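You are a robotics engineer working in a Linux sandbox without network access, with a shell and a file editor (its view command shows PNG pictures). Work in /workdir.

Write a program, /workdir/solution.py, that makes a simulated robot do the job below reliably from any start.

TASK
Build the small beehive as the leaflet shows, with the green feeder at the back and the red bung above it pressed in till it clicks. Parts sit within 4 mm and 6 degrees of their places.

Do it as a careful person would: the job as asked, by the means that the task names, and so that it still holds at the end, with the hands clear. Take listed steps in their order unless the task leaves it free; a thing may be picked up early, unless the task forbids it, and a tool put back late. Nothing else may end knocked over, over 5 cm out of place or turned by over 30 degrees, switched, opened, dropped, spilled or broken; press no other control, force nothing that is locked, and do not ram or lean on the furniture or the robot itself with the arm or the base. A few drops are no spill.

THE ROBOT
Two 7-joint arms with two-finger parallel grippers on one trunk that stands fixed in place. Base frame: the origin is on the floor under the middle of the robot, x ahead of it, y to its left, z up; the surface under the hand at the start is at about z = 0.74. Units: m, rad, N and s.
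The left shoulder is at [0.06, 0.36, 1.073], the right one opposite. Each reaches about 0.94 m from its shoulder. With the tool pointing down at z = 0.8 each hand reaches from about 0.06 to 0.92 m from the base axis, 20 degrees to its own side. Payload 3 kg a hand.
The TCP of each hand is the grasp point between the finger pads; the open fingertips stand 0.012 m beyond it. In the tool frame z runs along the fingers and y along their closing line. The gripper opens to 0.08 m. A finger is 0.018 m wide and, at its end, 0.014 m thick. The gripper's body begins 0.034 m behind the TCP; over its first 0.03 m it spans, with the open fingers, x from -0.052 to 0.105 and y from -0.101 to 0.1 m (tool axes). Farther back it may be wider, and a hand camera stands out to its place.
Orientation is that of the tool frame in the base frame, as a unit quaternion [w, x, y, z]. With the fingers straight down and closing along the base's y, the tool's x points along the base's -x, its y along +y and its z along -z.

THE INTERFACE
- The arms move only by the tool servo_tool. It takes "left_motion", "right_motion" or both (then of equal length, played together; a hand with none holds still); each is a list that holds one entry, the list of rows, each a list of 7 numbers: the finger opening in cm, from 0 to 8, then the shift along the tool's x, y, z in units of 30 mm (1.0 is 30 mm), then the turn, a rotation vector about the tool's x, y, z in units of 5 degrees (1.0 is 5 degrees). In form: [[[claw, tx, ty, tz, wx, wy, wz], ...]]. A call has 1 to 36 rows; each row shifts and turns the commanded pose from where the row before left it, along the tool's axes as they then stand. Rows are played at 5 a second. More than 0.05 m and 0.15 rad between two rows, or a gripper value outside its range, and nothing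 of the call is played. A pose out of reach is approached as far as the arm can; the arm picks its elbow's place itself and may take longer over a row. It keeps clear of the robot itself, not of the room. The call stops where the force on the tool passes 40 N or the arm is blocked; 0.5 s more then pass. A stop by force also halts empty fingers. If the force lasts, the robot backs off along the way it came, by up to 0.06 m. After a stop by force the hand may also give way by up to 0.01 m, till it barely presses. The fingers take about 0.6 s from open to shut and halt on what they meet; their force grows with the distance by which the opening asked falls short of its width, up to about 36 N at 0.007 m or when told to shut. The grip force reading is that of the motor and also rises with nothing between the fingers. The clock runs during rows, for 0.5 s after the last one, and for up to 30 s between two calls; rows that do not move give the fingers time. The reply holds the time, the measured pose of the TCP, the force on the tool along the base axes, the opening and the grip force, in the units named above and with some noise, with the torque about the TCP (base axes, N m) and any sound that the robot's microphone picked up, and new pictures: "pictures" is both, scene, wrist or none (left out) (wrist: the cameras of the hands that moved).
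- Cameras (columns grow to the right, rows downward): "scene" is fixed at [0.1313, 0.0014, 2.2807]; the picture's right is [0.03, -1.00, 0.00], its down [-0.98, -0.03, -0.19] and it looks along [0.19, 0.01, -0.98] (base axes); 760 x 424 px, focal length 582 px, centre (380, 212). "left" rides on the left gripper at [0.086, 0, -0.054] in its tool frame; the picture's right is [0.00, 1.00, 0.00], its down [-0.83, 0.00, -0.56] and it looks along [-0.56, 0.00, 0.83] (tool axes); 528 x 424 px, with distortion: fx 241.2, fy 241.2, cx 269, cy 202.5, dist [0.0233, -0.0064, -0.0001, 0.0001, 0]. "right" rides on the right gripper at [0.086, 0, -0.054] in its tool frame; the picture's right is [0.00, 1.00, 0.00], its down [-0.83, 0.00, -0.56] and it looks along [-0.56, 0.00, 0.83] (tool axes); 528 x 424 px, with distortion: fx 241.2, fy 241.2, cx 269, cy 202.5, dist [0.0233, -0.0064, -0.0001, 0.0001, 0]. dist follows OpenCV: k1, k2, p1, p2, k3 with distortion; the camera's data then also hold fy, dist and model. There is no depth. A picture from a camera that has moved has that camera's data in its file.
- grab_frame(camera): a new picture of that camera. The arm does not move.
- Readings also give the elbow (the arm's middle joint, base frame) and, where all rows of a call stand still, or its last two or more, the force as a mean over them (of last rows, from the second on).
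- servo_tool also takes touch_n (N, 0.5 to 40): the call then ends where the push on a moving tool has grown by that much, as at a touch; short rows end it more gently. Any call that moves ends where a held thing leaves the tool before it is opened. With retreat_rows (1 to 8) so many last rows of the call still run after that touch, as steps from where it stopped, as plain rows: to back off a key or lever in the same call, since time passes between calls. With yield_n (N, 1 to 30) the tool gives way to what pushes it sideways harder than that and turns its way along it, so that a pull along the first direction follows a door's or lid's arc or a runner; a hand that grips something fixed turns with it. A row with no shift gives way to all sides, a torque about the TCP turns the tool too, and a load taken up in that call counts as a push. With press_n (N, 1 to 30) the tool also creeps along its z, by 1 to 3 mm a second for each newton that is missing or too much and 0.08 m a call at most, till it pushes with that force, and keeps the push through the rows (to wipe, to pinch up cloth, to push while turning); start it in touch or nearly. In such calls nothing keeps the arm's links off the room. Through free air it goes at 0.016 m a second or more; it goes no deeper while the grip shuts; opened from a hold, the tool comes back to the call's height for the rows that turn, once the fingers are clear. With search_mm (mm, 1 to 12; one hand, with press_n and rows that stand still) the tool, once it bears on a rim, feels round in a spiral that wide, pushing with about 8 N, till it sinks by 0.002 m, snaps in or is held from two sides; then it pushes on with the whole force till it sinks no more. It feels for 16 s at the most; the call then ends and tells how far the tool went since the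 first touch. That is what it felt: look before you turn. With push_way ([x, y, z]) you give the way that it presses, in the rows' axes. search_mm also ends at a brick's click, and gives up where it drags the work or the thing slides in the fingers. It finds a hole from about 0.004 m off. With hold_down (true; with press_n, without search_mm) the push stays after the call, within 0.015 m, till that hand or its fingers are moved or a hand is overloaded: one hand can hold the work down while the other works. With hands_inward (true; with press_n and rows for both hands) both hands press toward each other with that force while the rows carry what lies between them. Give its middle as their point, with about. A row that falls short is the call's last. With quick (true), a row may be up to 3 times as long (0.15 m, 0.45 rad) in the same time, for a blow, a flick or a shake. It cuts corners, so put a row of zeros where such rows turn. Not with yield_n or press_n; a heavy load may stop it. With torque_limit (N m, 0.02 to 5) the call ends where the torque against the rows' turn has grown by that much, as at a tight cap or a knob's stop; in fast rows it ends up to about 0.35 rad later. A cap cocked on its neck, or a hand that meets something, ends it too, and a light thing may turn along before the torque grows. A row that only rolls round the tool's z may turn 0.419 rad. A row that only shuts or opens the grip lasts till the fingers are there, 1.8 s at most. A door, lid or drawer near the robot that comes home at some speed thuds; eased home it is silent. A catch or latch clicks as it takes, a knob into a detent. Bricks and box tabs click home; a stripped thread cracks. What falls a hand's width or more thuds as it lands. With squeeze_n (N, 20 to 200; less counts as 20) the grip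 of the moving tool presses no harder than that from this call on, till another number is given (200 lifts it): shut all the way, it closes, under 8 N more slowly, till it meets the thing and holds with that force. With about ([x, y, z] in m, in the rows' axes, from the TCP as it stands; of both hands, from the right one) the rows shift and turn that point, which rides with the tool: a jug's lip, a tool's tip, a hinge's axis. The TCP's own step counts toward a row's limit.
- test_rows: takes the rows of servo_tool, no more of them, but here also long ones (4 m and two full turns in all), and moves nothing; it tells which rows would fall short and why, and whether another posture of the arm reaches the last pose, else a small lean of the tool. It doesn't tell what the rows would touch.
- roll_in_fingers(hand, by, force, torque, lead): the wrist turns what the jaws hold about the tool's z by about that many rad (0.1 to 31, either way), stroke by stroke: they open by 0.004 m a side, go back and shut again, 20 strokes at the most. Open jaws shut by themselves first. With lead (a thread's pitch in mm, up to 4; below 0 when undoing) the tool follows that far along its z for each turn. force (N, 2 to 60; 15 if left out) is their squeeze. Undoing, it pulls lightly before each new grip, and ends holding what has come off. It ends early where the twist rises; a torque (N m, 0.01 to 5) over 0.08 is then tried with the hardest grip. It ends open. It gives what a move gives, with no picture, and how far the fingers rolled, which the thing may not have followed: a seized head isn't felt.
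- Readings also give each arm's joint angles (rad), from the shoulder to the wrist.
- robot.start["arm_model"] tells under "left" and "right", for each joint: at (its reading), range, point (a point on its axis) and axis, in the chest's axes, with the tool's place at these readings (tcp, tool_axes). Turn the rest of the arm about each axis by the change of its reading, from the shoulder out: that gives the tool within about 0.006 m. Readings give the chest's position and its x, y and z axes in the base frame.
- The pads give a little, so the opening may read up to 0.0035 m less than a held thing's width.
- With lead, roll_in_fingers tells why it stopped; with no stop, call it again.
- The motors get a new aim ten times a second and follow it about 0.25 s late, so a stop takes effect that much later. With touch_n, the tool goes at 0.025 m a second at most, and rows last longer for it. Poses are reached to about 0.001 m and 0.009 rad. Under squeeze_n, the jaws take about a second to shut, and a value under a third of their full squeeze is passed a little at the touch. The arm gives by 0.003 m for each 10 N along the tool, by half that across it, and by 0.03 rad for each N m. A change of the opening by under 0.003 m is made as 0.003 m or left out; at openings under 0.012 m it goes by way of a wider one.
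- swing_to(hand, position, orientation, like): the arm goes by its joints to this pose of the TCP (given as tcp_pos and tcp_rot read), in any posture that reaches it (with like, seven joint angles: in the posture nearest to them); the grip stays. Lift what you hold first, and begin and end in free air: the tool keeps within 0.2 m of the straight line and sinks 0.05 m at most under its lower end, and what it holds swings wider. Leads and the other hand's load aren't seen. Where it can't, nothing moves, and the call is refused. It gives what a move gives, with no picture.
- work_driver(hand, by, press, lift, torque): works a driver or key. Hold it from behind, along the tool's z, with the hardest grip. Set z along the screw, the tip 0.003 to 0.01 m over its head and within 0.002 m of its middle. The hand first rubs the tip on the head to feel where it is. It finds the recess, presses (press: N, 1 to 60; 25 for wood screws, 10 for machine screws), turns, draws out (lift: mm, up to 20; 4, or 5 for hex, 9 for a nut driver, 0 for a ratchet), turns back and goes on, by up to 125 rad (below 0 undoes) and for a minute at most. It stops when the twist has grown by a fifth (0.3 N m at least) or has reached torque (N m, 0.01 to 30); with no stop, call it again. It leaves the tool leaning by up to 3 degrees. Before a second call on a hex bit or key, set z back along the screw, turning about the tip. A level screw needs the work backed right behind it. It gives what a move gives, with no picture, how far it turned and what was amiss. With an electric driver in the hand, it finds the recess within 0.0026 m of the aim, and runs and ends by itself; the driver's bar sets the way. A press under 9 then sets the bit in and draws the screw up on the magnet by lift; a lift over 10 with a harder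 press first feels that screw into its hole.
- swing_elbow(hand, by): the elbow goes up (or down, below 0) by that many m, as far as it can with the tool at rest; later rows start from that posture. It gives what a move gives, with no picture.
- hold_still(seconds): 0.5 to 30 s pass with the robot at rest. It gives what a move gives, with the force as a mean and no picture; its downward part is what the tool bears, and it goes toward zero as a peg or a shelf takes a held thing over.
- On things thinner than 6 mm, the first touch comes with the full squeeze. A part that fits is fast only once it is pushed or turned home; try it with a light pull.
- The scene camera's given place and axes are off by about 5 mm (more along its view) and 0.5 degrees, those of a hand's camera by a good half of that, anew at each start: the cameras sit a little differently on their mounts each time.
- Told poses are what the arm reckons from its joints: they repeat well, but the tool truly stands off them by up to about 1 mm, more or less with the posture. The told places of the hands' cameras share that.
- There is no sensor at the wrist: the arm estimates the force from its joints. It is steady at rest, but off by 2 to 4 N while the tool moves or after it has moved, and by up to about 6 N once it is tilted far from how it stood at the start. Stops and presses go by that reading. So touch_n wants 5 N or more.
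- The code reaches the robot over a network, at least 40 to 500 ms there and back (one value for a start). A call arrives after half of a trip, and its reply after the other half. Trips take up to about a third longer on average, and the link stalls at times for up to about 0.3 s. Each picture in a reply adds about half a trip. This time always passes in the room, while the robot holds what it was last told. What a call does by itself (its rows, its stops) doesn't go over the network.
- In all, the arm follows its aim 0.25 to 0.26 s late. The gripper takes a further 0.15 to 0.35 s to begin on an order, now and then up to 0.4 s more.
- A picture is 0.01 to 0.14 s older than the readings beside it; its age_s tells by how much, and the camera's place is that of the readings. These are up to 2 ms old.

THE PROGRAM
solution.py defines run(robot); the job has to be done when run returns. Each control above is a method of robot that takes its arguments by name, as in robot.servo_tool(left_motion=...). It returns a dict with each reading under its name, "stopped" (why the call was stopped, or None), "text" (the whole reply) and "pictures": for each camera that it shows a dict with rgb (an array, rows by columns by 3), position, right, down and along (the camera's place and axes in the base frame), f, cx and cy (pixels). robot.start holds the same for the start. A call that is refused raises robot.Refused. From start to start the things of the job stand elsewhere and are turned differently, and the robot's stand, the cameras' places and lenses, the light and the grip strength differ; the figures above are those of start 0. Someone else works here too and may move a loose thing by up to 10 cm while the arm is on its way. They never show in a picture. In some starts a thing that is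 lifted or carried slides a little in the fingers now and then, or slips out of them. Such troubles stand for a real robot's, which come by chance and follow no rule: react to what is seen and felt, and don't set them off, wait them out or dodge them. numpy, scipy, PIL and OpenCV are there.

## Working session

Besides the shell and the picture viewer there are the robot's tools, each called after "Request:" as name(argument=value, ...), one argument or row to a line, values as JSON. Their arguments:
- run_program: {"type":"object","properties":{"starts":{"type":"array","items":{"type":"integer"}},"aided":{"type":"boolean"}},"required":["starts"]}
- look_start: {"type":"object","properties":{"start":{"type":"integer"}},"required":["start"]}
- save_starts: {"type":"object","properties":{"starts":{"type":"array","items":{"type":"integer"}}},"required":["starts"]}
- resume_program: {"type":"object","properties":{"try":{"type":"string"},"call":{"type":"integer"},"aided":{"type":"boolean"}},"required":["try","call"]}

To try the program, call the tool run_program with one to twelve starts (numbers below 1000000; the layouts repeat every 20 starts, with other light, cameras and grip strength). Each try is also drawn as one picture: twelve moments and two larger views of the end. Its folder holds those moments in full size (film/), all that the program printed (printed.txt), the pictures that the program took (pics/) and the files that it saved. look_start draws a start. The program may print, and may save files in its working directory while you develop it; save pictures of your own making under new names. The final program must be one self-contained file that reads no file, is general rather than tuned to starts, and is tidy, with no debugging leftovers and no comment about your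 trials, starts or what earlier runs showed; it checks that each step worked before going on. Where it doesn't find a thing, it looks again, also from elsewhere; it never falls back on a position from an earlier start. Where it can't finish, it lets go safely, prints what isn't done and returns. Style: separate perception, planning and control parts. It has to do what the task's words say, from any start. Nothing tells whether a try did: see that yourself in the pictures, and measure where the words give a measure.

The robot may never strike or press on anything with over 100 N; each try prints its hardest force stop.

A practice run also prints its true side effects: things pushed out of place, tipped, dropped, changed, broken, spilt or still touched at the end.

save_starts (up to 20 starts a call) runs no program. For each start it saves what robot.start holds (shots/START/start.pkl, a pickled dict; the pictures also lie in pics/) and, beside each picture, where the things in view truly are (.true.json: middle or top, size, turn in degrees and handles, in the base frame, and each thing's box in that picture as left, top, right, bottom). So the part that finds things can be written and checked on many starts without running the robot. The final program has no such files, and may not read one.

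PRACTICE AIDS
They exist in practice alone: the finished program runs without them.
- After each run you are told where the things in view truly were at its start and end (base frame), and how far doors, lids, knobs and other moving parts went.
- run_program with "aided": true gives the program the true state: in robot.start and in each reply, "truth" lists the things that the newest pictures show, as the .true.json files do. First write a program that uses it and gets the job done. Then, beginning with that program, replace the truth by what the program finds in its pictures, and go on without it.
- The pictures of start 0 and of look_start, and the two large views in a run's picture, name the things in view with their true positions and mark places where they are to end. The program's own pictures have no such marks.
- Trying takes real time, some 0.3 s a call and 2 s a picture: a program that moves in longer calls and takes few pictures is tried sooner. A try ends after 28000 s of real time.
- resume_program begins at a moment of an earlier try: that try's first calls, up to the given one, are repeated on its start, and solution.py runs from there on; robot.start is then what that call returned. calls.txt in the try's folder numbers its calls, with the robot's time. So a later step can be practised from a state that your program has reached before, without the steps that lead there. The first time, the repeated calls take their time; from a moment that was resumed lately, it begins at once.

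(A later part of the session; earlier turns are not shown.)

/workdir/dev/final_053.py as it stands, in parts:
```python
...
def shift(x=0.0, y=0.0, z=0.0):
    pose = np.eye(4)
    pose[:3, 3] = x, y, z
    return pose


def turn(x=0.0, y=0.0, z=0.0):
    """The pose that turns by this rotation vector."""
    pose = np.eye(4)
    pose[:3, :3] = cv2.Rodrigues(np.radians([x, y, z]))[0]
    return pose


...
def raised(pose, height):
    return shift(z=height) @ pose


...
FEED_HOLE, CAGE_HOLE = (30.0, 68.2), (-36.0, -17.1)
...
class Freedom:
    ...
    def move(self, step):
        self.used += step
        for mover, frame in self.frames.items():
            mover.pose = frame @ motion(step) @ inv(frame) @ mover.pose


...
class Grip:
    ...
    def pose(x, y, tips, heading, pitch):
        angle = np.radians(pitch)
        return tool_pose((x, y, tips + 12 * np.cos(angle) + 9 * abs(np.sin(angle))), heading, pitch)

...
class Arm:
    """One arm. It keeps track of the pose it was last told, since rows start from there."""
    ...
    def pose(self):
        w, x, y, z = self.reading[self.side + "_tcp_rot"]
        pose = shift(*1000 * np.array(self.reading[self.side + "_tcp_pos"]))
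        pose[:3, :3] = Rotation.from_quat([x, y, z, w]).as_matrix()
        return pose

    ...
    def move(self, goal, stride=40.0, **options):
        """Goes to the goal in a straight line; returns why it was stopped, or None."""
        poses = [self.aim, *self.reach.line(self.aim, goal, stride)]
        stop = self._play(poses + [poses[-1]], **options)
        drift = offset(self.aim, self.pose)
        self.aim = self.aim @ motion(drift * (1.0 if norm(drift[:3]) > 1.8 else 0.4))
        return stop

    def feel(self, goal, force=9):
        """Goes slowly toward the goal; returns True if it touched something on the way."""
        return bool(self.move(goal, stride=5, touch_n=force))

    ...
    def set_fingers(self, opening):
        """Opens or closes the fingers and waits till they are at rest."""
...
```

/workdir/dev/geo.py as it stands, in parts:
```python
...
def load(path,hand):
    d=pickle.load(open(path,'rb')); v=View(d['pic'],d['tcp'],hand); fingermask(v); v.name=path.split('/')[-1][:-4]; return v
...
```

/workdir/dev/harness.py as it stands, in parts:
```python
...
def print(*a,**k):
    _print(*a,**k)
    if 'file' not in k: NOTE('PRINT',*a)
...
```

View /workdir/v/a.png

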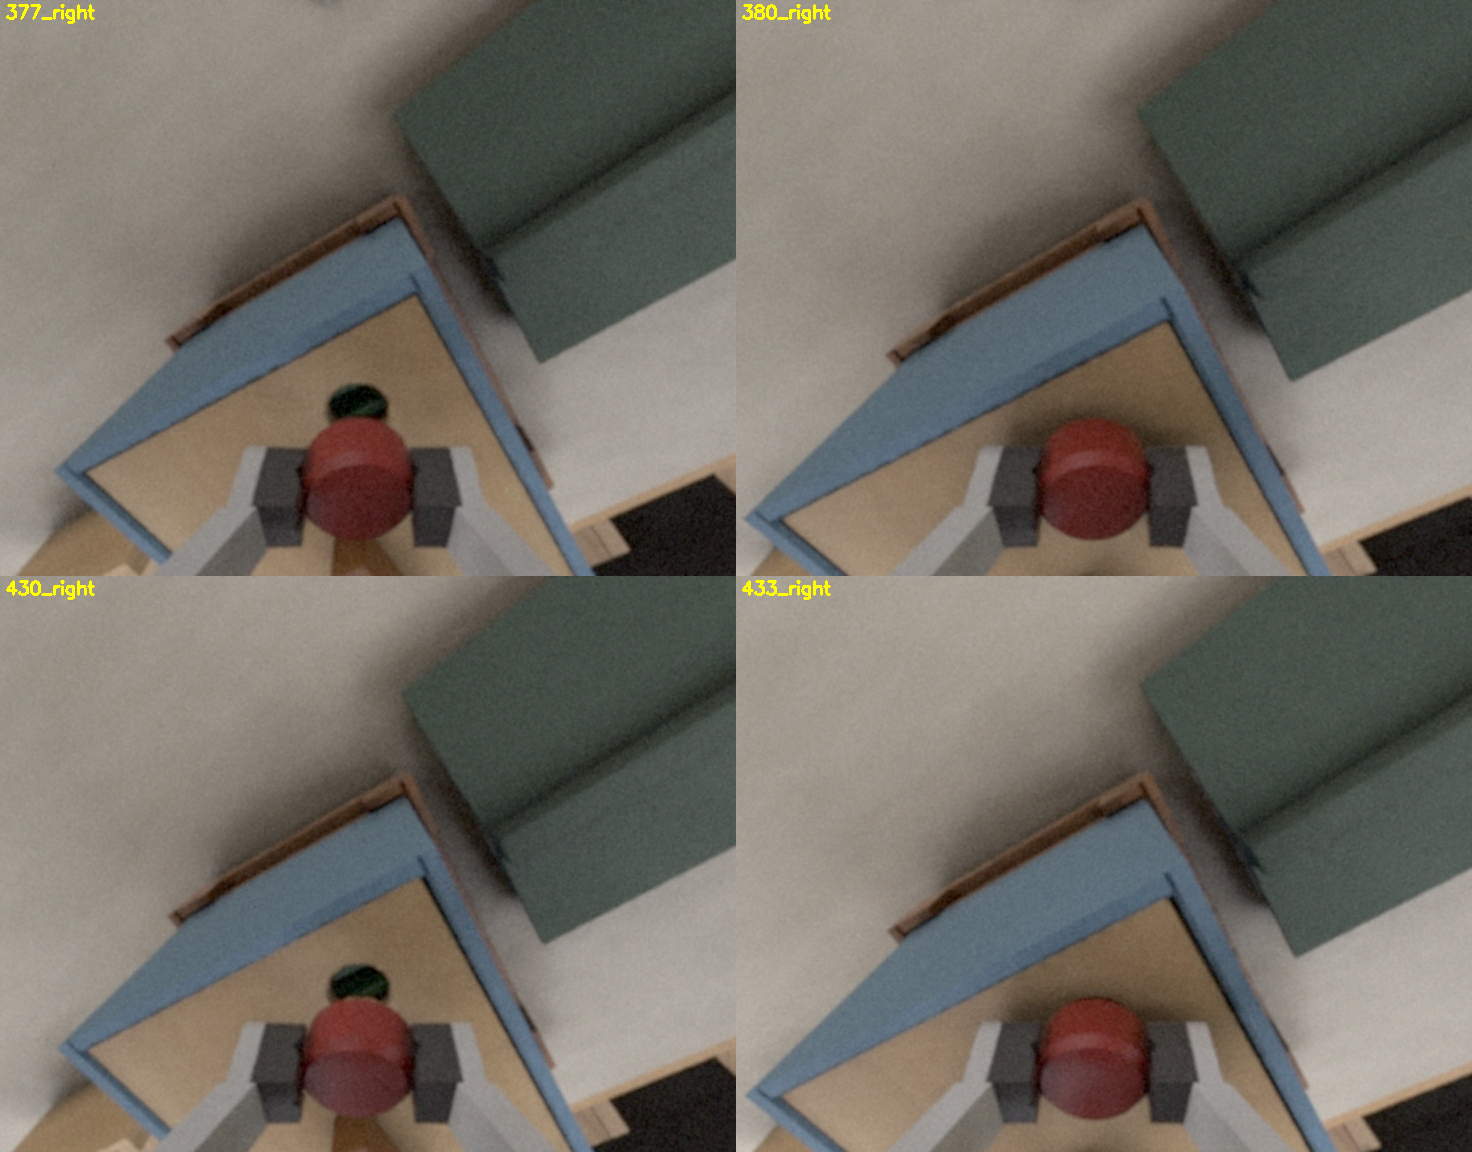

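```bash
cd /workdir; cat > solution.py <<'E'
def show(tag, r):
    print(tag, r["time"], r["right_tcp_pos"], r["right_gripper_width"], r["right_contact_force"],
          [l for l in r["text"].splitlines() if "heard" in l])
    for t in r.get("truth") or []:
        if any(k in str(t.get("name", t)) for k in ("bung", "crown")):
            print("   ", {k: v for k, v in t.items() if "box" not in k} if isinstance(t, dict) else t)
def run(robot):
    show("start", robot.start)
    show("still", robot.servo_tool(right_motion=[[[0, 0, 0, 0, 0, 0, 0]]], pictures="wrist"))
    for i in range(3):
        show("open", robot.servo_tool(right_motion=[[[4.2, 0, 0, 0, 0, 0, 0]]], pictures="wrist"))
    for i in range(4):
        show("back", robot.servo_tool(right_motion=[[[4.2, 0, 0, -8 / 30, 0, 0, 0]]], pictures="wrist"))
E
```

```text
(no output)
```

Request:
resume_program(
  try="054_start610",
  call=336,
  aided=true,
)

```text
start 610: the program ran to its end; ended at 647 s after 8 calls; force stops 0; side effects: none; picture: runs/065_start610/film.png
truly, at the start (base frame, m): hive floor middle [0.536, 0.188, 0.767], turned -94.0 degrees; entrance block middle [0.572, 0.607, 0.748], turned -9.0 degrees; hive body middle [0.709, 0.432, 0.796], turned 22.0 degrees; comb frame middle [0.492, 0.475, 0.793], turned -2.0 degrees; comb frame middle [0.491, 0.442, 0.793], turned -2.0 degrees; comb frame middle [0.489, 0.374, 0.793], turned -2.0 degrees; comb frame middle [0.488, 0.34, 0.793], turned -2.0 degrees; frame feeder middle [0.49, 0.408, 0.793], turned -2.0 degrees; crown board middle [0.404, -0.016, 0.751], turned 5.0 degrees; queen cage middle [0.631, -0.22, 0.767], turned 46.0 degrees; hive roof middle [0.605, -0.035, 0.782], turned 0.0 degrees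; feed bung middle [0.361, -0.193, 0.75], turned 109.0 degrees; cage block middle [0.47, -0.175, 0.755], turned -90.0 degrees; frame stand middle [0.49, 0.408, 0.789], turned -2.0 degrees; leaflet middle [0.88, -0.117, 0.873], turned -83.0 degrees
truly, at the end (base frame, m): hive floor middle [0.536, 0.188, 0.767], turned -94.0 degrees; entrance block middle [0.459, 0.193, 0.776], turned -94.0 degrees; hive body middle [0.554, 0.185, 0.84], turned 86.0 degrees; comb frame middle [0.589, 0.183, 0.844], turned -94.0 degrees; comb frame middle [0.555, 0.186, 0.844], turned -94.0 degrees; comb frame middle [0.521, 0.189, 0.844], turned -94.0 degrees; comb frame middle [0.486, 0.192, 0.844], turned -94.0 degrees; frame feeder middle [0.622, 0.181, 0.844], turned -94.0 degrees; crown board middle [0.554, 0.185, 0.9], turned -94.0 degrees; queen cage middle [0.631, -0.22, 0.767], turned 46.0 degrees; hive roof middle [0.605, -0.035, 0.782], turned 0.0 degrees; feed bung middle [0.618, 0.15, 0.902], turned -171.0 degrees; frame stand middle [0.51, 0.441, 0.789], turned -2.0 degrees; leaflet middle [0.88, -0.117, 0.873], turned -83.0 degrees
op_z': [0.893, 0.915]}
open 642.0 [0.6201, 0.1508, 0.9126] 0.0425 [0.0, 0.2, -0.8] []
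    {'name': 'crown board', 'centre': [0.554, 0.185, 0.9], 'size': [0.129, 0.188, 0.023], 'yaw': -94.0, 'tilt': 0, 'foot_top_z': [0.889, 0.912]}
    {'name': 'feed bung', 'centre': [0.618, 0.15, 0.902], 'size': [0.028, 0.028, 0.02], 'yaw': -171.0, 'tilt': 12, 'foot_top_z': [0.889, 0.915]}
open 642.8 [0.6201, 0.1508, 0.9126] 0.0425 [-0.2, 0.2, -0.7] []
    {'name': 'crown board', 'centre': [0.554, 0.185, 0.9], 'size': [0.129, 0.188, 0.023], 'yaw': -94.0, 'tilt': 0, 'foot_top_z': [0.889, 0.912]}
    {'name': 'feed bung', 'centre': [0.618, 0.15, 0.902], 'size': [0.028, 0.028, 0.02], 'yaw': -171.0, 'tilt': 12, 'foot_top_z': [0.889, 0.915]}
open 643.6 [0.6201, 0.1508, 0.9126] 0.0425 [-0.1, 0.4, -0.8] []
    {'name': 'crown board', 'centre': [0.554, 0.185, 0.9], 'size': [0.129, 0.188, 0.023], 'yaw': -94.0, 'tilt': 0, 'foot_top_z': [0.889, 0.912]}
    {'name': 'feed bung', 'centre': [0.618, 0.15, 0.902], 'size': [0.028, 0.028, 0.02], 'yaw': -171.0, 'tilt': 12, 'foot_top_z': [0.889, 0.915]}
back 644.4 [0.6187, 0.1514, 0.9172] 0.0425 [0.0, -0.6, -0.9] []
    {'name': 'crown board', 'centre': [0.554, 0.185, 0.9], 'size': [0.129, 0.188, 0.023], 'yaw': -94.0, 'tilt': 0, 'foot_top_z': [0.889, 0.912]}
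    {'name': 'feed bung', 'centre': [0.618, 0.15, 0.902], 'size': [0.028, 0.028, 0.02], 'yaw': -171.0, 'tilt': 12, 'foot_top_z': [0.889, 0.915]}
back 645.2 [0.6175, 0.1527, 0.924] 0.0425 [-0.2, -0.2, -1.5] []
    {'name': 'crown board', 'centre': [0.554, 0.185, 0.9], 'size': [0.129, 0.188, 0.023], 'yaw': -94.0, 'tilt': 0, 'foot_top_z': [0.889, 0.912]}
    {'name': 'feed bung', 'centre': [0.618, 0.15, 0.902], 'size': [0.028, 0.028, 0.02], 'yaw': -171.0, 'tilt': 12, 'foot_top_z': [0.889, 0.915]}
back 646.1 [0.6158, 0.1538, 0.9323] 0.0425 [-0.9, 1.0, -1.3] []
    {'name': 'crown board', 'centre': [0.554, 0.185, 0.9], 'size': [0.129, 0.188, 0.023], 'yaw': -94.0, 'tilt': 0, 'foot_top_z': [0.889, 0.912]}
    {'name': 'feed bung', 'centre': [0.618, 0.15, 0.902], 'size': [0.028, 0.028, 0.02], 'yaw': -171.0, 'tilt': 12, 'foot_top_z': [0.889, 0.915]}
back 646.9 [0.6147, 0.1543, 0.9394] 0.0425 [-0.4, 1.6, -1.4] []
    {'name': 'crown board', 'centre': [0.554, 0.185, 0.9], 'size': [0.129, 0.188, 0.023], 'yaw': -94.0, 'tilt': 0, 'foot_top_z': [0.889, 0.912]}
    {'name': 'feed bung', 'centre': [0.618, 0.15, 0.902], 'size': [0.028, 0.028, 0.02], 'yaw': -171.0, 'tilt': 12, 'foot_top_z': [0.889, 0.915]}
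```

```bash
cd /workdir; head -12 runs/065_start610/printed.txt | cut -c1-200; cat > solution.py <<'E'
def show(tag, r):
    print(tag, r["time"], r["right_tcp_pos"], r["right_gripper_width"], r["right_contact_force"], r["text"][-200:] if "heard" in r["text"] else "")
    for t in r.get("truth") or []:
        if any(k in t["name"] for k in ("bung", "crown")):
            print("   ", t["name"], t["centre"], t["tilt"], t["foot_top_z"])
def run(robot):
    show("start", robot.start)
    for i in range(3):
        show("still", robot.servo_tool(right_motion=[[[4.2, 0, 0, 0, 0, 0, 0]]], pictures="wrist"))
E
```

```text
start 639.5 [0.6201, 0.1509, 0.9127] 0.0264 [-1.5, -1.3, 4.7] []
    {'name': 'crown board', 'centre': [0.554, 0.185, 0.9], 'size': [0.129, 0.188, 0.023], 'yaw': -94.0, 'tilt': 0, 'foot_top_z': [0.889, 0.912]}
    {'name': 'feed bung', 'centre': [0.622, 0.15, 0.904], 'size': [0.028, 0.028, 0.02], 'yaw': -170.0, 'tilt': 4, 'foot_top_z': [0.893, 0.915]}
still 640.4 [0.6201, 0.1509, 0.9127] 0.0264 [-1.6, -1.2, 4.8] []
    {'name': 'crown board', 'centre': [0.554, 0.185, 0.9], 'size': [0.129, 0.188, 0.023], 'yaw': -94.0, 'tilt': 0, 'foot_top_z': [0.889, 0.912]}
    {'name': 'feed bung', 'centre': [0.622, 0.15, 0.904], 'size': [0.028, 0.028, 0.02], 'yaw': -170.0, 'tilt': 4, 'foot_top_z': [0.893, 0.915]}
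open 642.0 [0.6201, 0.1508, 0.9126] 0.0425 [0.0, 0.2, -0.8] []
    {'name': 'crown board', 'centre': [0.554, 0.185, 0.9], 'size': [0.129, 0.188, 0.023], 'yaw': -94.0, 'tilt': 0, 'foot_top_z': [0.889, 0.912]}
    {'name': 'feed bung', 'centre': [0.618, 0.15, 0.902], 'size': [0.028, 0.028, 0.02], 'yaw': -171.0, 'tilt': 12, 'foot_top_z': [0.889, 0.915]}
open 642.8 [0.6201, 0.1508, 0.9126] 0.0425 [-0.2, 0.2, -0.7] []
    {'name': 'crown board', 'centre': [0.554, 0.185, 0.9], 'size': [0.129, 0.188, 0.023], 'yaw': -94.0, 'tilt': 0, 'foot_top_z': [0.889, 0.912]}
    {'name': 'feed bung', 'centre': [0.618, 0.15, 0.902], 'size': [0.028, 0.028, 0.02], 'yaw': -171.0, 'tilt': 12, 'foot_top_z': [0.889, 0.915]}
```

Request:
resume_program(
  try="054_start610",
  call=337,
  aided=true,
)

```text
start 610: the program ran to its end; ended at 644 s after 3 calls; force stops 0; side effects: none; picture: runs/066_start610/film.png
truly, at the start (base frame, m): hive floor middle [0.536, 0.188, 0.767], turned -94.0 degrees; entrance block middle [0.572, 0.607, 0.748], turned -9.0 degrees; hive body middle [0.709, 0.432, 0.796], turned 22.0 degrees; comb frame middle [0.492, 0.475, 0.793], turned -2.0 degrees; comb frame middle [0.491, 0.442, 0.793], turned -2.0 degrees; comb frame middle [0.489, 0.374, 0.793], turned -2.0 degrees; comb frame middle [0.488, 0.34, 0.793], turned -2.0 degrees; frame feeder middle [0.49, 0.408, 0.793], turned -2.0 degrees; crown board middle [0.404, -0.016, 0.751], turned 5.0 degrees; queen cage middle [0.631, -0.22, 0.767], turned 46.0 degrees; hive roof middle [0.605, -0.035, 0.782], turned 0.0 degrees; feed bung middle [0.361, -0.193, 0.75], turned 109.0 degrees; cage block middle [0.47, -0.175, 0.755], turned -90.0 degrees; frame stand middle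 [0.49, 0.408, 0.789], turned -2.0 degrees; leaflet middle [0.88, -0.117, 0.873], turned -83.0 degrees
truly, at the end (base frame, m): hive floor middle [0.536, 0.188, 0.767], turned -94.0 degrees; entrance block middle [0.459, 0.193, 0.776], turned -94.0 degrees; hive body middle [0.554, 0.185, 0.84], turned 86.0 degrees; comb frame middle [0.589, 0.183, 0.844], turned -94.0 degrees; comb frame middle [0.521, 0.189, 0.844], turned -94.0 degrees; frame feeder middle [0.622, 0.181, 0.844], turned -94.0 degrees; crown board middle [0.555, 0.186, 0.9], turned -94.0 degrees; queen cage middle [0.631, -0.22, 0.767], turned 46.0 degrees; hive roof middle [0.605, -0.035, 0.782], turned 0.0 degrees; feed bung middle [0.725, -0.06, 0.754], turned -159.0 degrees; frame stand middle [0.51, 0.441, 0.789], turned -2.0 degrees; leaflet middle [0.88, -0.117, 0.873], turned -83.0 degrees
start 641.2 [0.6204, 0.1509, 0.9129] 0.0425 [0.0, 0.5, -0.9] 19, -0.1868, 1.2238]
right joints allow a turn about the tool's z of: [4.014, -2.269]
chest position: [-0.0001, -0.0, 1.073]
chest axes: [[1.0, 0.0, 0.0], [0.0, 1.0, 0.0], [0.0, 0.0, 1.0]]
heard: thud
    crown board [0.555, 0.186, 0.9] 0 [0.889, 0.912]
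    feed bung [0.768, -0.001, 0.779] 167 [0.765, 0.793]
still 642.0 [0.6203, 0.1509, 0.9129] 0.0425 [0.2, 0.3, -1.0] 
    crown board [0.555, 0.186, 0.9] 0 [0.889, 0.912]
    feed bung [0.72, -0.062, 0.754] 89 [0.738, 0.77]
still 642.8 [0.6204, 0.1509, 0.9129] 0.0425 [0.0, 0.4, -0.8] 
    crown board [0.555, 0.186, 0.9] 0 [0.889, 0.912]
    feed bung [0.725, -0.06, 0.754] 90 [0.735, 0.773]
still 643.6 [0.6204, 0.1509, 0.9129] 0.0425 [0.1, 0.6, -0.9] 
    crown board [0.555, 0.186, 0.9] 0 [0.889, 0.912]
    feed bung [0.725, -0.06, 0.754] 90 [0.735, 0.773]
```

```bash
cd /workdir; cp dev/final_053.py solution.py; grep -l "lowered bung" runs/0[2-5]*/log.txt | wc -l; grep -h -c "lowered bung" runs/0[2-5]*/log.txt | paste -sd+ | bc; grep "bung is not seen in its place\|bung does not sit\|bung did not click" runs/0[2-5]*/printed.txt | cut -c1-120; echo; for f in runs/04[4-8]*/log.txt runs/052*/log.txt; do grep -A6 "lowered bung" $f | grep -m2 "lowered bung\|landed bung" | cut -c9-90 | tr '\n' ' '; echo; done | head -70
```

```text
74
runs/029_start14/printed.txt:Trouble: the bung did not click.
runs/032_start16/printed.txt:Trouble: the bung did not click.
runs/032_start16/printed.txt:Trouble: the bung did not click.
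runs/032_start16/printed.txt:Trouble: the bung did not click.
runs/032_start16/printed.txt:Trouble: the bung did not click.
runs/032_start16/printed.txt:Trouble: the bung did not click.
runs/032_start16/printed.txt:Trouble: the bung did not click.
runs/032_start16/printed.txt:Trouble: the bung did not click.
runs/032_start16/printed.txt:Trouble: the bung did not click.
runs/035_start214/printed.txt:Trouble: the bung did not click.
runs/040_start307/printed.txt:Trouble: the bung did not click.
runs/040_start307/printed.txt:Trouble: the bung did not click.
runs/040_start307/printed.txt:Trouble: the bung did not click.
runs/040_start307/printed.txt:Trouble: the bung did not click.
runs/040_start307/printed.txt:Trouble: the bung did not click.
runs/040_start307/printed.txt:Trouble: the bung did not click.
runs/040_start307/printed.txt:Trouble: the bung did not click.
runs/040_start307/printed.txt:Trouble: the bung did not click.
runs/040_start312/printed.txt:Trouble: the bung did not click.
runs/040_start312/printed.txt:Trouble: the bung did not click.
runs/044_start307/printed.txt:Trouble: the bung did not click.
runs/044_start307/printed.txt:Trouble: the bung did not click.
runs/052_start537/printed.txt:Trouble: the bung does not sit in its place.
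runs/054_start610/printed.txt:Trouble: the bung is not seen in its place.

   lowered bung [ 2.   0.1 -4.8 -0.1 -0.1  0.2] 0  landed bung 0.92 [-0.1  0.2  5.1 -0.2 -0.4  0.1] 0.1s 
   lowered bung [ 1.9  0.6 -4.2 -0.   0.   0.1] 0  landed bung 0.93 [ 0.  -0.1  4.8  0.4  0.6  0. ] 0.1s 
   lowered bung [ 0.1 -0.5 -3.8 -0.  -0.3  0.1] 0  landed bung 0.92 [ 0.   0.5  5.2 -1.7  1.6 -0.3] 0.1s 
   lowered bung [ 2.3 -0.2 -4.4 -0.   0.1 -0.1] 0  landed bung 0.91 [ 0.1  0.   4.6  0.1 -0.2  0.3] 0.1s 
   lowered bung [-1.6 -0.4 -4.  -0.3 -0.   0.1] 0  landed bung 0.92 [ 0.2  0.1  4.1  0.6 -0.5 -0.5] 0.1s 
   lowered bung [ 2.3  0.1 -4.3 -0.2  0.1 -0.2] 0  landed bung 0.92 [ 0.1  0.   4.8 -0.4  0.2 -0.1] 0.1s 
   lowered bung [ 1.2 -0.4 -3.8  0.1 -0.1  0.1] 0  landed bung 0.88 [ 0.2 -1.2  4.3 -0.1  0.4  0.2] 0.1s 
   lowered bung [-1.1 -0.3 -4.8  0.5  0.   0.2] 0  landed bung 0.93 [-0.1  0.1  4.6  1.1  0.   0. ] 0.1s 
   lowered bung [-0.4  0.  -5.  -0.1 -0.2 -0.1] 0  landed bung 0.93 [ 0.2 -0.   4.6  0.4  0.2 -0.2] 0.1s 
   lowered bung [ 0.3 -0.3 -4.9 -0.   0.  -0.1] 2  landed bung 0.92 [ 0.2 -0.2  5.2  0.4  1.9 -0.3] 0.1s 
   lowered bung [ 0.2  0.1 -5.6  0.1 -0.3 -0. ] 0  landed bung 0.94 [ 0.4 -0.1  5.2 -0.8 -1.4  0.3] 0.1s 
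   lowered bung [ 0.9 -0.3 -5.1 -0.  -0.1  0.1] 1  landed bung 0.88 [ 0.2 -0.5  5.  -1.   0.1 -0. ] 0.1s 
   lowered bung [ 0.1 -0.  -5.1  0.2  0.1 -0.3] 1  landed bung 0.92 [ 0.1 -0.   4.6 -2.8  1.3 -0.1] 0.1s 
   lowered bung [ 0.4 -0.2 -6.3 -0.1 -0.1  0.2] 2  landed bung 0.93 [-0.2 -0.1  5.3 -0.1  0.7  0.1] 0.1s 
   lowered bung [-0.1 -0.3 -5.5  0.1  0.1  0.2] 2  landed bung 0.87 [ 0.2 -0.1  5.7 -0.1 -0.7 -0.1] 0.9s 
   lowered bung [-2.  -0.2 -4.4  0.2 -0.   0.2] 0  landed bung 0.91 [ 0.1  0.1  5.1  0.3  0.  -0.1] 0.1s 
   lowered bung [-0.5 -0.2 -5.2  0.2  0.  -0.1] 2  landed bung 0.92 [-0.1 -0.1  5.3  0.4  0.2 -0.3] 0.1s 
   lowered bung [-0.1 -0.1 -4.2 -0.1 -0.  -0. ] 1  landed bung 0.89 [-0.  -0.1  4.8  0.  -0.   0.1] 0.1s 
   lowered bung [-1.1  0.2 -5.3  0.1 -0.2  0.1] 0  landed bung 0.94 [-0.2 -0.3  5.1 -0.9  0.  -0.3] 0.1s 
   lowered bung [-0.1 -0.6 -5.7 -0.1  0.1 -0.3] 3  landed bung 0.94 [ 0.2 -0.1  5.6 -0.4 -0.2 -0.2] 0.1s 
   lowered bung [-0.1  0.1 -5.4 -0.1  0.2 -0.3] 0  landed bung 0.92 [ 0.1 -0.4  5.1 -1.  -0.2  0.2] 0.1s 
   lowered bung [-1.2  0.  -4.9 -0.1 -0.3  0. ] 0  landed bung 0.91 [ 0.   0.2  4.3  0.4  0.  -0.1] 0.1s 
   lowered bung [-0.  -0.5 -4.9 -0.3 -0.1 -0.1] 0  landed bung 0.9 [ 0.3 -0.1  5.2 -1.2  1.6  0. ] 0.1s 

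   lowered bung [-0.9 -0.5 -4.6 -0.2 -0.  -0.1] 2  landed bung 0.94 [ 0.4 -0.   6.3 -0.9  3.7 -0.2] 0.1s 
   lowered bung [ 0.4  0.7 -5.   0.1  0.  -0.2] 0  landed bung 0.92 [ 0.  -0.2  5.  -0.3  0.6  0.1] 0.1s 
   lowered bung [ 2.  -0.  -4.9  0.1  0.1  0.3] 0  landed bung 0.9 [-0.2 -0.4  4.7 -0.2 -0.1 -0.2] 0.1s 
   lowered bung [-1.1  0.1 -5.   0.  -0.2 -0.3] 0  landed bung 0.88 [-0.   0.2  4.7  1.6  0.7 -0.1] 0.1s 

   lowered bung [-0.2 -0.1 -5.4 -0.2  0.3  0.1] 0  landed bung 0.75 [ 1.2 -1.3  3.4  3.1  1.5 -0.5] 0.8s 
   lowered bung [ 0.2  0.3 -3.2  0.1 -0.3 -0. ] 3  landed bung 0.91 [-0.2 -0.3  4.8 -0.1 -1.1 -0. ] 0.1s 
   lowered bung [ 2.   0.2 -4.  -0.2 -0.   0. ] 0  landed bung 0.89 [ 0.6 -0.3  5.6 -0.1 -0.7 -0. ] 0.1s 
   lowered bung [ 1.1 -0.2 -5.6 -0.  -0.1  0.1] 0  landed bung 0.93 [-0.2 -0.5  4.8 -1.2  0.9  0.1] 0.1s 
   lowered bung [-0.3 -0.  -5.3  0.  -0.1 -0. ] 2  landed bung 0.92 [ 0.  -0.3  5.1 -0.6  0.4 -0. ] 0.1s 
   lowered bung [-0.2 -0.4 -5.4 -0.  -0.3  0.2] 2  landed bung 0.9 [ 0.3 -0.4  5.4 -0.2  0.9 -0.3] 0.1s 
   lowered bung [-0.3 -0.3 -5.5 -0.1 -0.1 -0.1] 0  landed bung 0.86 [ 0.  -0.1  5.  -0.2 -0.5 -0.1] 0.8s 
   lowered bung [ 1.  -0.5 -3.4 -0.2  0.1 -0.2] 0  landed bung 0.89 [-0.1 -0.4  5.4 -0.1 -0.6  0.4] 0.1s 
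   lowered bung [-1.  -0.4 -5.2  0.2  0.   0.1] 0  landed bung 0.92 [-0.6 -0.6  5.   0.6 -3.1 -0.2] 0.1s 

   lowered bung [-0.8 -0.1 -2.2  0.2  0.1 -0. ] 0  landed bung 0.81 [-0.7 -1.3  5.3  3.3 -4.8 -0. ] 0.9s 
   lowered bung [-0.1  0.1 -5.8  0.2  0.1  0.1] 3  landed bung 0.85 [-0.6  0.3  5.4 -0.7  0.3 -0.2] 0.9s 
   lowered bung [-1.  -1.1 -4.5  0.   0.1  0.3] 0  landed bung 0.9 [ 0.2  0.2  5.1  1.5  2.8 -0.3] 0.1s bash: bc: command not found
```

```bash
cd /workdir; cat > dev/x_release.py <<'E'
# practice only: repeats the bung's release with deliberate offsets, with and without easing off first
exec(compile(open('/workdir/dev/final_053.py').read(),'final','exec'))
import pickle,json
class P:
    def __init__(s,r):
        s.r=r; s.Refused=r.Refused; s.start=dict(r.start,arm_model={'right':{'point':[[0.06,-0.36,0]]}})
    def __getattr__(s,n): return getattr(s.r,n)
def run(robot):
    seed,variants=json.load(open('/workdir/dev/x_cfg.json')); R=np.random.default_rng(seed)
    arm=Arm(P(robot),'right'); arm.opening=0
    def truth():
        t={x['name']:x for x in robot.grab_frame(camera='right')['truth']}
        b=t.get('feed bung'); c=t['crown board']
        hole=1000*np.array(c['centre'][:2])+(turn(z=c['yaw'])[:2,:2]@FEED_HOLE)
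        return (1000*np.array(b['centre']),b['tilt'],hole) if b else (np.zeros(3),99,hole)
    c,tilt,hole=truth(); rel=arm.pose[:3,3]-c; rot=arm.pose.copy(); out=open('/workdir/dev/x_log.txt','a')
    def at(p): q=rot.copy(); q[:3,3]=p; return q
    for i in range(70):
        arm.move(raised(arm.aim,14),stride=8)
        c,tilt0,hole=truth(); r,a=R.uniform(.8,2.2),R.uniform(0,6.283); d=hole+r*np.array([np.cos(a),np.sin(a)])-c[:2]
        arm.move(shift(*d)@arm.aim)
        arm.feel(raised(arm.aim,898-c[2]),force=7)
        c1,tilt1,hole=truth(); f=arm.force_down; v=variants[i%len(variants)]
        if v=='ease': arm.move(raised(arm.aim,1.5))
        arm.set_fingers(42); c2,tilt2,hole=truth(); far=norm(c2[:2]-hole)
        print(seed,i,v,'off %.1f z %d tilt %d f %.1f -> off %.1f z %d tilt %d'%(norm(c1[:2]-hole),c1[2],tilt1,f,far,c2[2],tilt2),file=out,flush=True)
        if far>8 or c2[2]<900.5 and tilt2<3: print('ended at',i,v,far,c2,tilt2); return
        arm.move(at(c2+rel)); arm.set_fingers(0)
        if abs(arm.width-26.5)>2.5: print('bad grip',i,arm.width); return
E
echo '[1,["plain","ease"]]' > dev/x_cfg.json; rm -f dev/x_log.txt; echo "exec(compile(open('/workdir/dev/x_release.py').read(),'x','exec'))" > solution.py
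```

```text
(no output)
```

Request:
resume_program(
  try="054_start610",
  call=336,
  aided=true,
)

```text
start 610: the program ran to its end; ended at 1327 s after 806 calls; force stops 0; side effects: mh crown is still touched; mh bung is still touched; picture: runs/067_start610/film.png
truly, at the start (base frame, m): hive floor middle [0.536, 0.188, 0.767], turned -94.0 degrees; entrance block middle [0.572, 0.607, 0.748], turned -9.0 degrees; hive body middle [0.709, 0.432, 0.796], turned 22.0 degrees; comb frame middle [0.492, 0.475, 0.793], turned -2.0 degrees; comb frame middle [0.491, 0.442, 0.793], turned -2.0 degrees; comb frame middle [0.489, 0.374, 0.793], turned -2.0 degrees; comb frame middle [0.488, 0.34, 0.793], turned -2.0 degrees; frame feeder middle [0.49, 0.408, 0.793], turned -2.0 degrees; crown board middle [0.404, -0.016, 0.751], turned 5.0 degrees; queen cage middle [0.631, -0.22, 0.767], turned 46.0 degrees; hive roof middle [0.605, -0.035, 0.782], turned 0.0 degrees; feed bung middle [0.361, -0.193, 0.75], turned 109.0 degrees; cage block middle [0.47, -0.175, 0.755], turned -90.0 degrees; frame stand middle [0.49, 0.408, 0.789], turned -2.0 degrees; leaflet middle [0.88, -0.117, 0.873], turned -83.0 degrees
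truly, at the end (base frame, m): hive floor middle [0.536, 0.188, 0.767], turned -94.0 degrees; entrance block middle [0.46, 0.193, 0.776], turned -94.0 degrees; hive body middle [0.555, 0.187, 0.84], turned 86.0 degrees; comb frame middle [0.589, 0.185, 0.844], turned -94.0 degrees; comb frame middle [0.555, 0.187, 0.844], turned -94.0 degrees; comb frame middle [0.521, 0.19, 0.844], turned -94.0 degrees; comb frame middle [0.487, 0.192, 0.844], turned -94.0 degrees; frame feeder middle [0.622, 0.183, 0.844], turned -94.0 degrees; crown board middle [0.591, 0.142, 0.909], turned -97.0 degrees; queen cage middle [0.631, -0.22, 0.767], turned 46.0 degrees; hive roof middle [0.605, -0.035, 0.782], turned 0.0 degrees; feed bung middle [0.655, 0.104, 0.907], turned -173.0 degrees; leaflet middle [0.88, -0.117, 0.873], turned -83.0 degrees; frame stand middle [0.51, 0.441, 0.789], turned -2.0 degrees
```

```bash
cd /workdir; cat dev/x_log.txt
```

```text
1 0 plain off 1.0 z 904 tilt 3 f -0.6 -> off 1.0 z 904 tilt 3
1 1 ease off 1.0 z 911 tilt 3 f -1.4 -> off 0.3 z 911 tilt 3
1 2 plain off 0.3 z 910 tilt 2 f -0.6 -> off 0.3 z 910 tilt 2
1 3 ease off 0.7 z 910 tilt 2 f -1.0 -> off 0.7 z 910 tilt 2
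1 4 plain off 0.3 z 910 tilt 2 f -1.1 -> off 0.3 z 910 tilt 2
1 5 ease off 1.2 z 910 tilt 2 f -1.1 -> off 0.3 z 910 tilt 2
1 6 plain off 0.7 z 911 tilt 1 f -0.9 -> off 0.7 z 911 tilt 1
1 7 ease off 3.5 z 911 tilt 1 f -1.5 -> off 0.8 z 909 tilt 3
1 8 plain off 1.2 z 908 tilt 4 f -3.4 -> off 1.2 z 908 tilt 4
1 9 ease off 1.2 z 903 tilt 4 f -0.9 -> off 1.2 z 903 tilt 4
1 10 plain off 0.7 z 908 tilt 4 f -2.4 -> off 0.7 z 902 tilt 3
1 11 ease off 1.2 z 909 tilt 4 f 0.0 -> off 1.0 z 909 tilt 4
1 12 plain off 1.0 z 910 tilt 4 f -1.5 -> off 1.0 z 910 tilt 4
1 13 ease off 0.9 z 910 tilt 4 f -0.9 -> off 1.1 z 910 tilt 4
1 14 plain off 0.9 z 910 tilt 4 f -2.5 -> off 0.9 z 910 tilt 4
1 15 ease off 0.9 z 910 tilt 4 f -0.2 -> off 0.9 z 910 tilt 4
1 16 plain off 0.9 z 910 tilt 4 f -1.1 -> off 0.9 z 910 tilt 4
1 17 ease off 0.9 z 910 tilt 4 f -1.4 -> off 0.4 z 910 tilt 4
1 18 plain off 0.4 z 910 tilt 4 f -0.8 -> off 0.4 z 910 tilt 4
1 19 ease off 0.4 z 910 tilt 4 f -1.2 -> off 0.4 z 910 tilt 4
1 20 plain off 1.2 z 909 tilt 4 f -1.2 -> off 1.2 z 909 tilt 4
1 21 ease off 1.2 z 909 tilt 4 f -0.5 -> off 1.2 z 909 tilt 4
1 22 plain off 1.2 z 909 tilt 4 f -1.5 -> off 1.2 z 909 tilt 4
1 23 ease off 1.2 z 909 tilt 4 f -0.2 -> off 0.7 z 909 tilt 4
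1 24 plain off 1.1 z 909 tilt 4 f -1.5 -> off 1.1 z 909 tilt 4
1 25 ease off 2.1 z 909 tilt 4 f -1.5 -> off 1.5 z 909 tilt 4
1 26 plain off 1.5 z 909 tilt 4 f -2.1 -> off 1.5 z 909 tilt 4
1 27 ease off 1.5 z 909 tilt 4 f -1.2 -> off 1.5 z 909 tilt 4
1 28 plain off 1.0 z 909 tilt 5 f -1.5 -> off 1.0 z 909 tilt 5
1 29 ease off 1.0 z 909 tilt 5 f -0.8 -> off 1.0 z 909 tilt 5
1 30 plain off 1.0 z 909 tilt 5 f -0.7 -> off 1.0 z 909 tilt 5
1 31 ease off 1.0 z 909 tilt 5 f -1.8 -> off 1.0 z 909 tilt 5
1 32 plain off 1.1 z 908 tilt 5 f -1.1 -> off 1.1 z 908 tilt 5
1 33 ease off 1.5 z 908 tilt 5 f -0.4 -> off 1.0 z 908 tilt 5
1 34 plain off 1.5 z 908 tilt 5 f -1.6 -> off 1.0 z 908 tilt 5
1 35 ease off 0.4 z 908 tilt 5 f -1.6 -> off 0.4 z 908 tilt 5
1 36 plain off 2.2 z 908 tilt 5 f -1.6 -> off 1.3 z 908 tilt 5
1 37 ease off 1.6 z 908 tilt 5 f -1.5 -> off 0.9 z 908 tilt 5
1 38 plain off 3.0 z 908 tilt 5 f -1.9 -> off 1.0 z 908 tilt 5
1 39 ease off 1.2 z 908 tilt 5 f -1.5 -> off 0.7 z 908 tilt 5
1 40 plain off 1.2 z 908 tilt 5 f -1.6 -> off 0.7 z 908 tilt 5
1 41 ease off 0.7 z 908 tilt 4 f -1.2 -> off 0.7 z 908 tilt 4
1 42 plain off 1.2 z 908 tilt 4 f -1.5 -> off 1.2 z 908 tilt 4
1 43 ease off 0.7 z 908 tilt 4 f -1.7 -> off 0.7 z 908 tilt 4
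1 44 plain off 1.0 z 908 tilt 4 f -1.6 -> off 1.0 z 908 tilt 4
1 45 ease off 1.2 z 908 tilt 4 f -1.4 -> off 1.2 z 908 tilt 4
1 46 plain off 1.2 z 908 tilt 3 f -0.8 -> off 0.7 z 908 tilt 3
1 47 ease off 1.2 z 908 tilt 3 f -0.8 -> off 1.0 z 908 tilt 3
1 48 plain off 2.1 z 908 tilt 3 f -1.6 -> off 0.7 z 908 tilt 3
1 49 ease off 0.7 z 908 tilt 3 f -0.5 -> off 0.7 z 908 tilt 3
1 50 plain off 0.7 z 908 tilt 3 f -1.6 -> off 0.7 z 908 tilt 3
1 51 ease off 0.3 z 908 tilt 3 f -1.0 -> off 0.7 z 908 tilt 3
1 52 plain off 0.7 z 908 tilt 3 f -1.8 -> off 0.7 z 908 tilt 3
1 53 ease off 0.7 z 907 tilt 3 f -1.7 -> off 0.7 z 907 tilt 3
1 54 plain off 0.7 z 907 tilt 3 f -0.3 -> off 0.7 z 907 tilt 3
1 55 ease off 1.2 z 907 tilt 3 f -2.0 -> off 0.7 z 907 tilt 3
1 56 plain off 1.0 z 907 tilt 3 f -1.1 -> off 1.0 z 907 tilt 3
1 57 ease off 1.0 z 907 tilt 3 f -1.9 -> off 1.0 z 908 tilt 3
1 58 plain off 0.3 z 907 tilt 3 f -1.1 -> off 0.3 z 907 tilt 3
1 59 ease off 0.7 z 907 tilt 3 f -1.5 -> off 0.7 z 907 tilt 3
1 60 plain off 0.7 z 907 tilt 3 f -0.6 -> off 0.7 z 907 tilt 3
1 61 ease off 1.1 z 907 tilt 3 f -0.1 -> off 1.1 z 907 tilt 3
1 62 plain off 5.5 z 907 tilt 2 f -1.2 -> off 0.4 z 907 tilt 2
1 63 ease off 1.5 z 907 tilt 2 f -1.9 -> off 1.1 z 907 tilt 2
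1 64 plain off 0.7 z 907 tilt 2 f -1.1 -> off 0.7 z 907 tilt 2
1 65 ease off 0.1 z 907 tilt 3 f -1.7 -> off 0.1 z 907 tilt 3
1 66 plain off 0.7 z 907 tilt 3 f 0.6 -> off 0.7 z 907 tilt 3
1 67 ease off 0.7 z 908 tilt 2 f -2.5 -> off 0.7 z 907 tilt 2
1 68 plain off 1.2 z 907 tilt 2 f -0.5 -> off 0.7 z 907 tilt 2
1 69 ease off 0.7 z 907 tilt 2 f -1.7 -> off 1.2 z 907 tilt 2
```

```bash
cd /workdir; cp dev/final_053.py solution.py; md5sum solution.py runs/053_start600/solution.py runs/054_start619/solution.py; python -B -c "
import solution; print(solution.run)"; grep -c "" solution.py; grep -n "open(\|pickle\|truth\|NOTE" solution.py; tail -12 solution.py
```

```text
79504dbb65feccd9285fc05f89726f33  solution.py
79504dbb65feccd9285fc05f89726f33  runs/053_start600/solution.py
79504dbb65feccd9285fc05f89726f33  runs/054_start619/solution.py
<function run at 0x7f6249c3bb00>
2191


def run(robot):
    builder = Builder(robot)
    try:
        builder.build()
        print("The hive is built.")
    except Trouble as trouble:
        left = [part.name for part in builder.parts if not part.seated]
        print(f"Stopped: {trouble}. Not done: {', '.join(left) or 'putting the frame stand back'}.")
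    finally:
        builder.withdraw()
```

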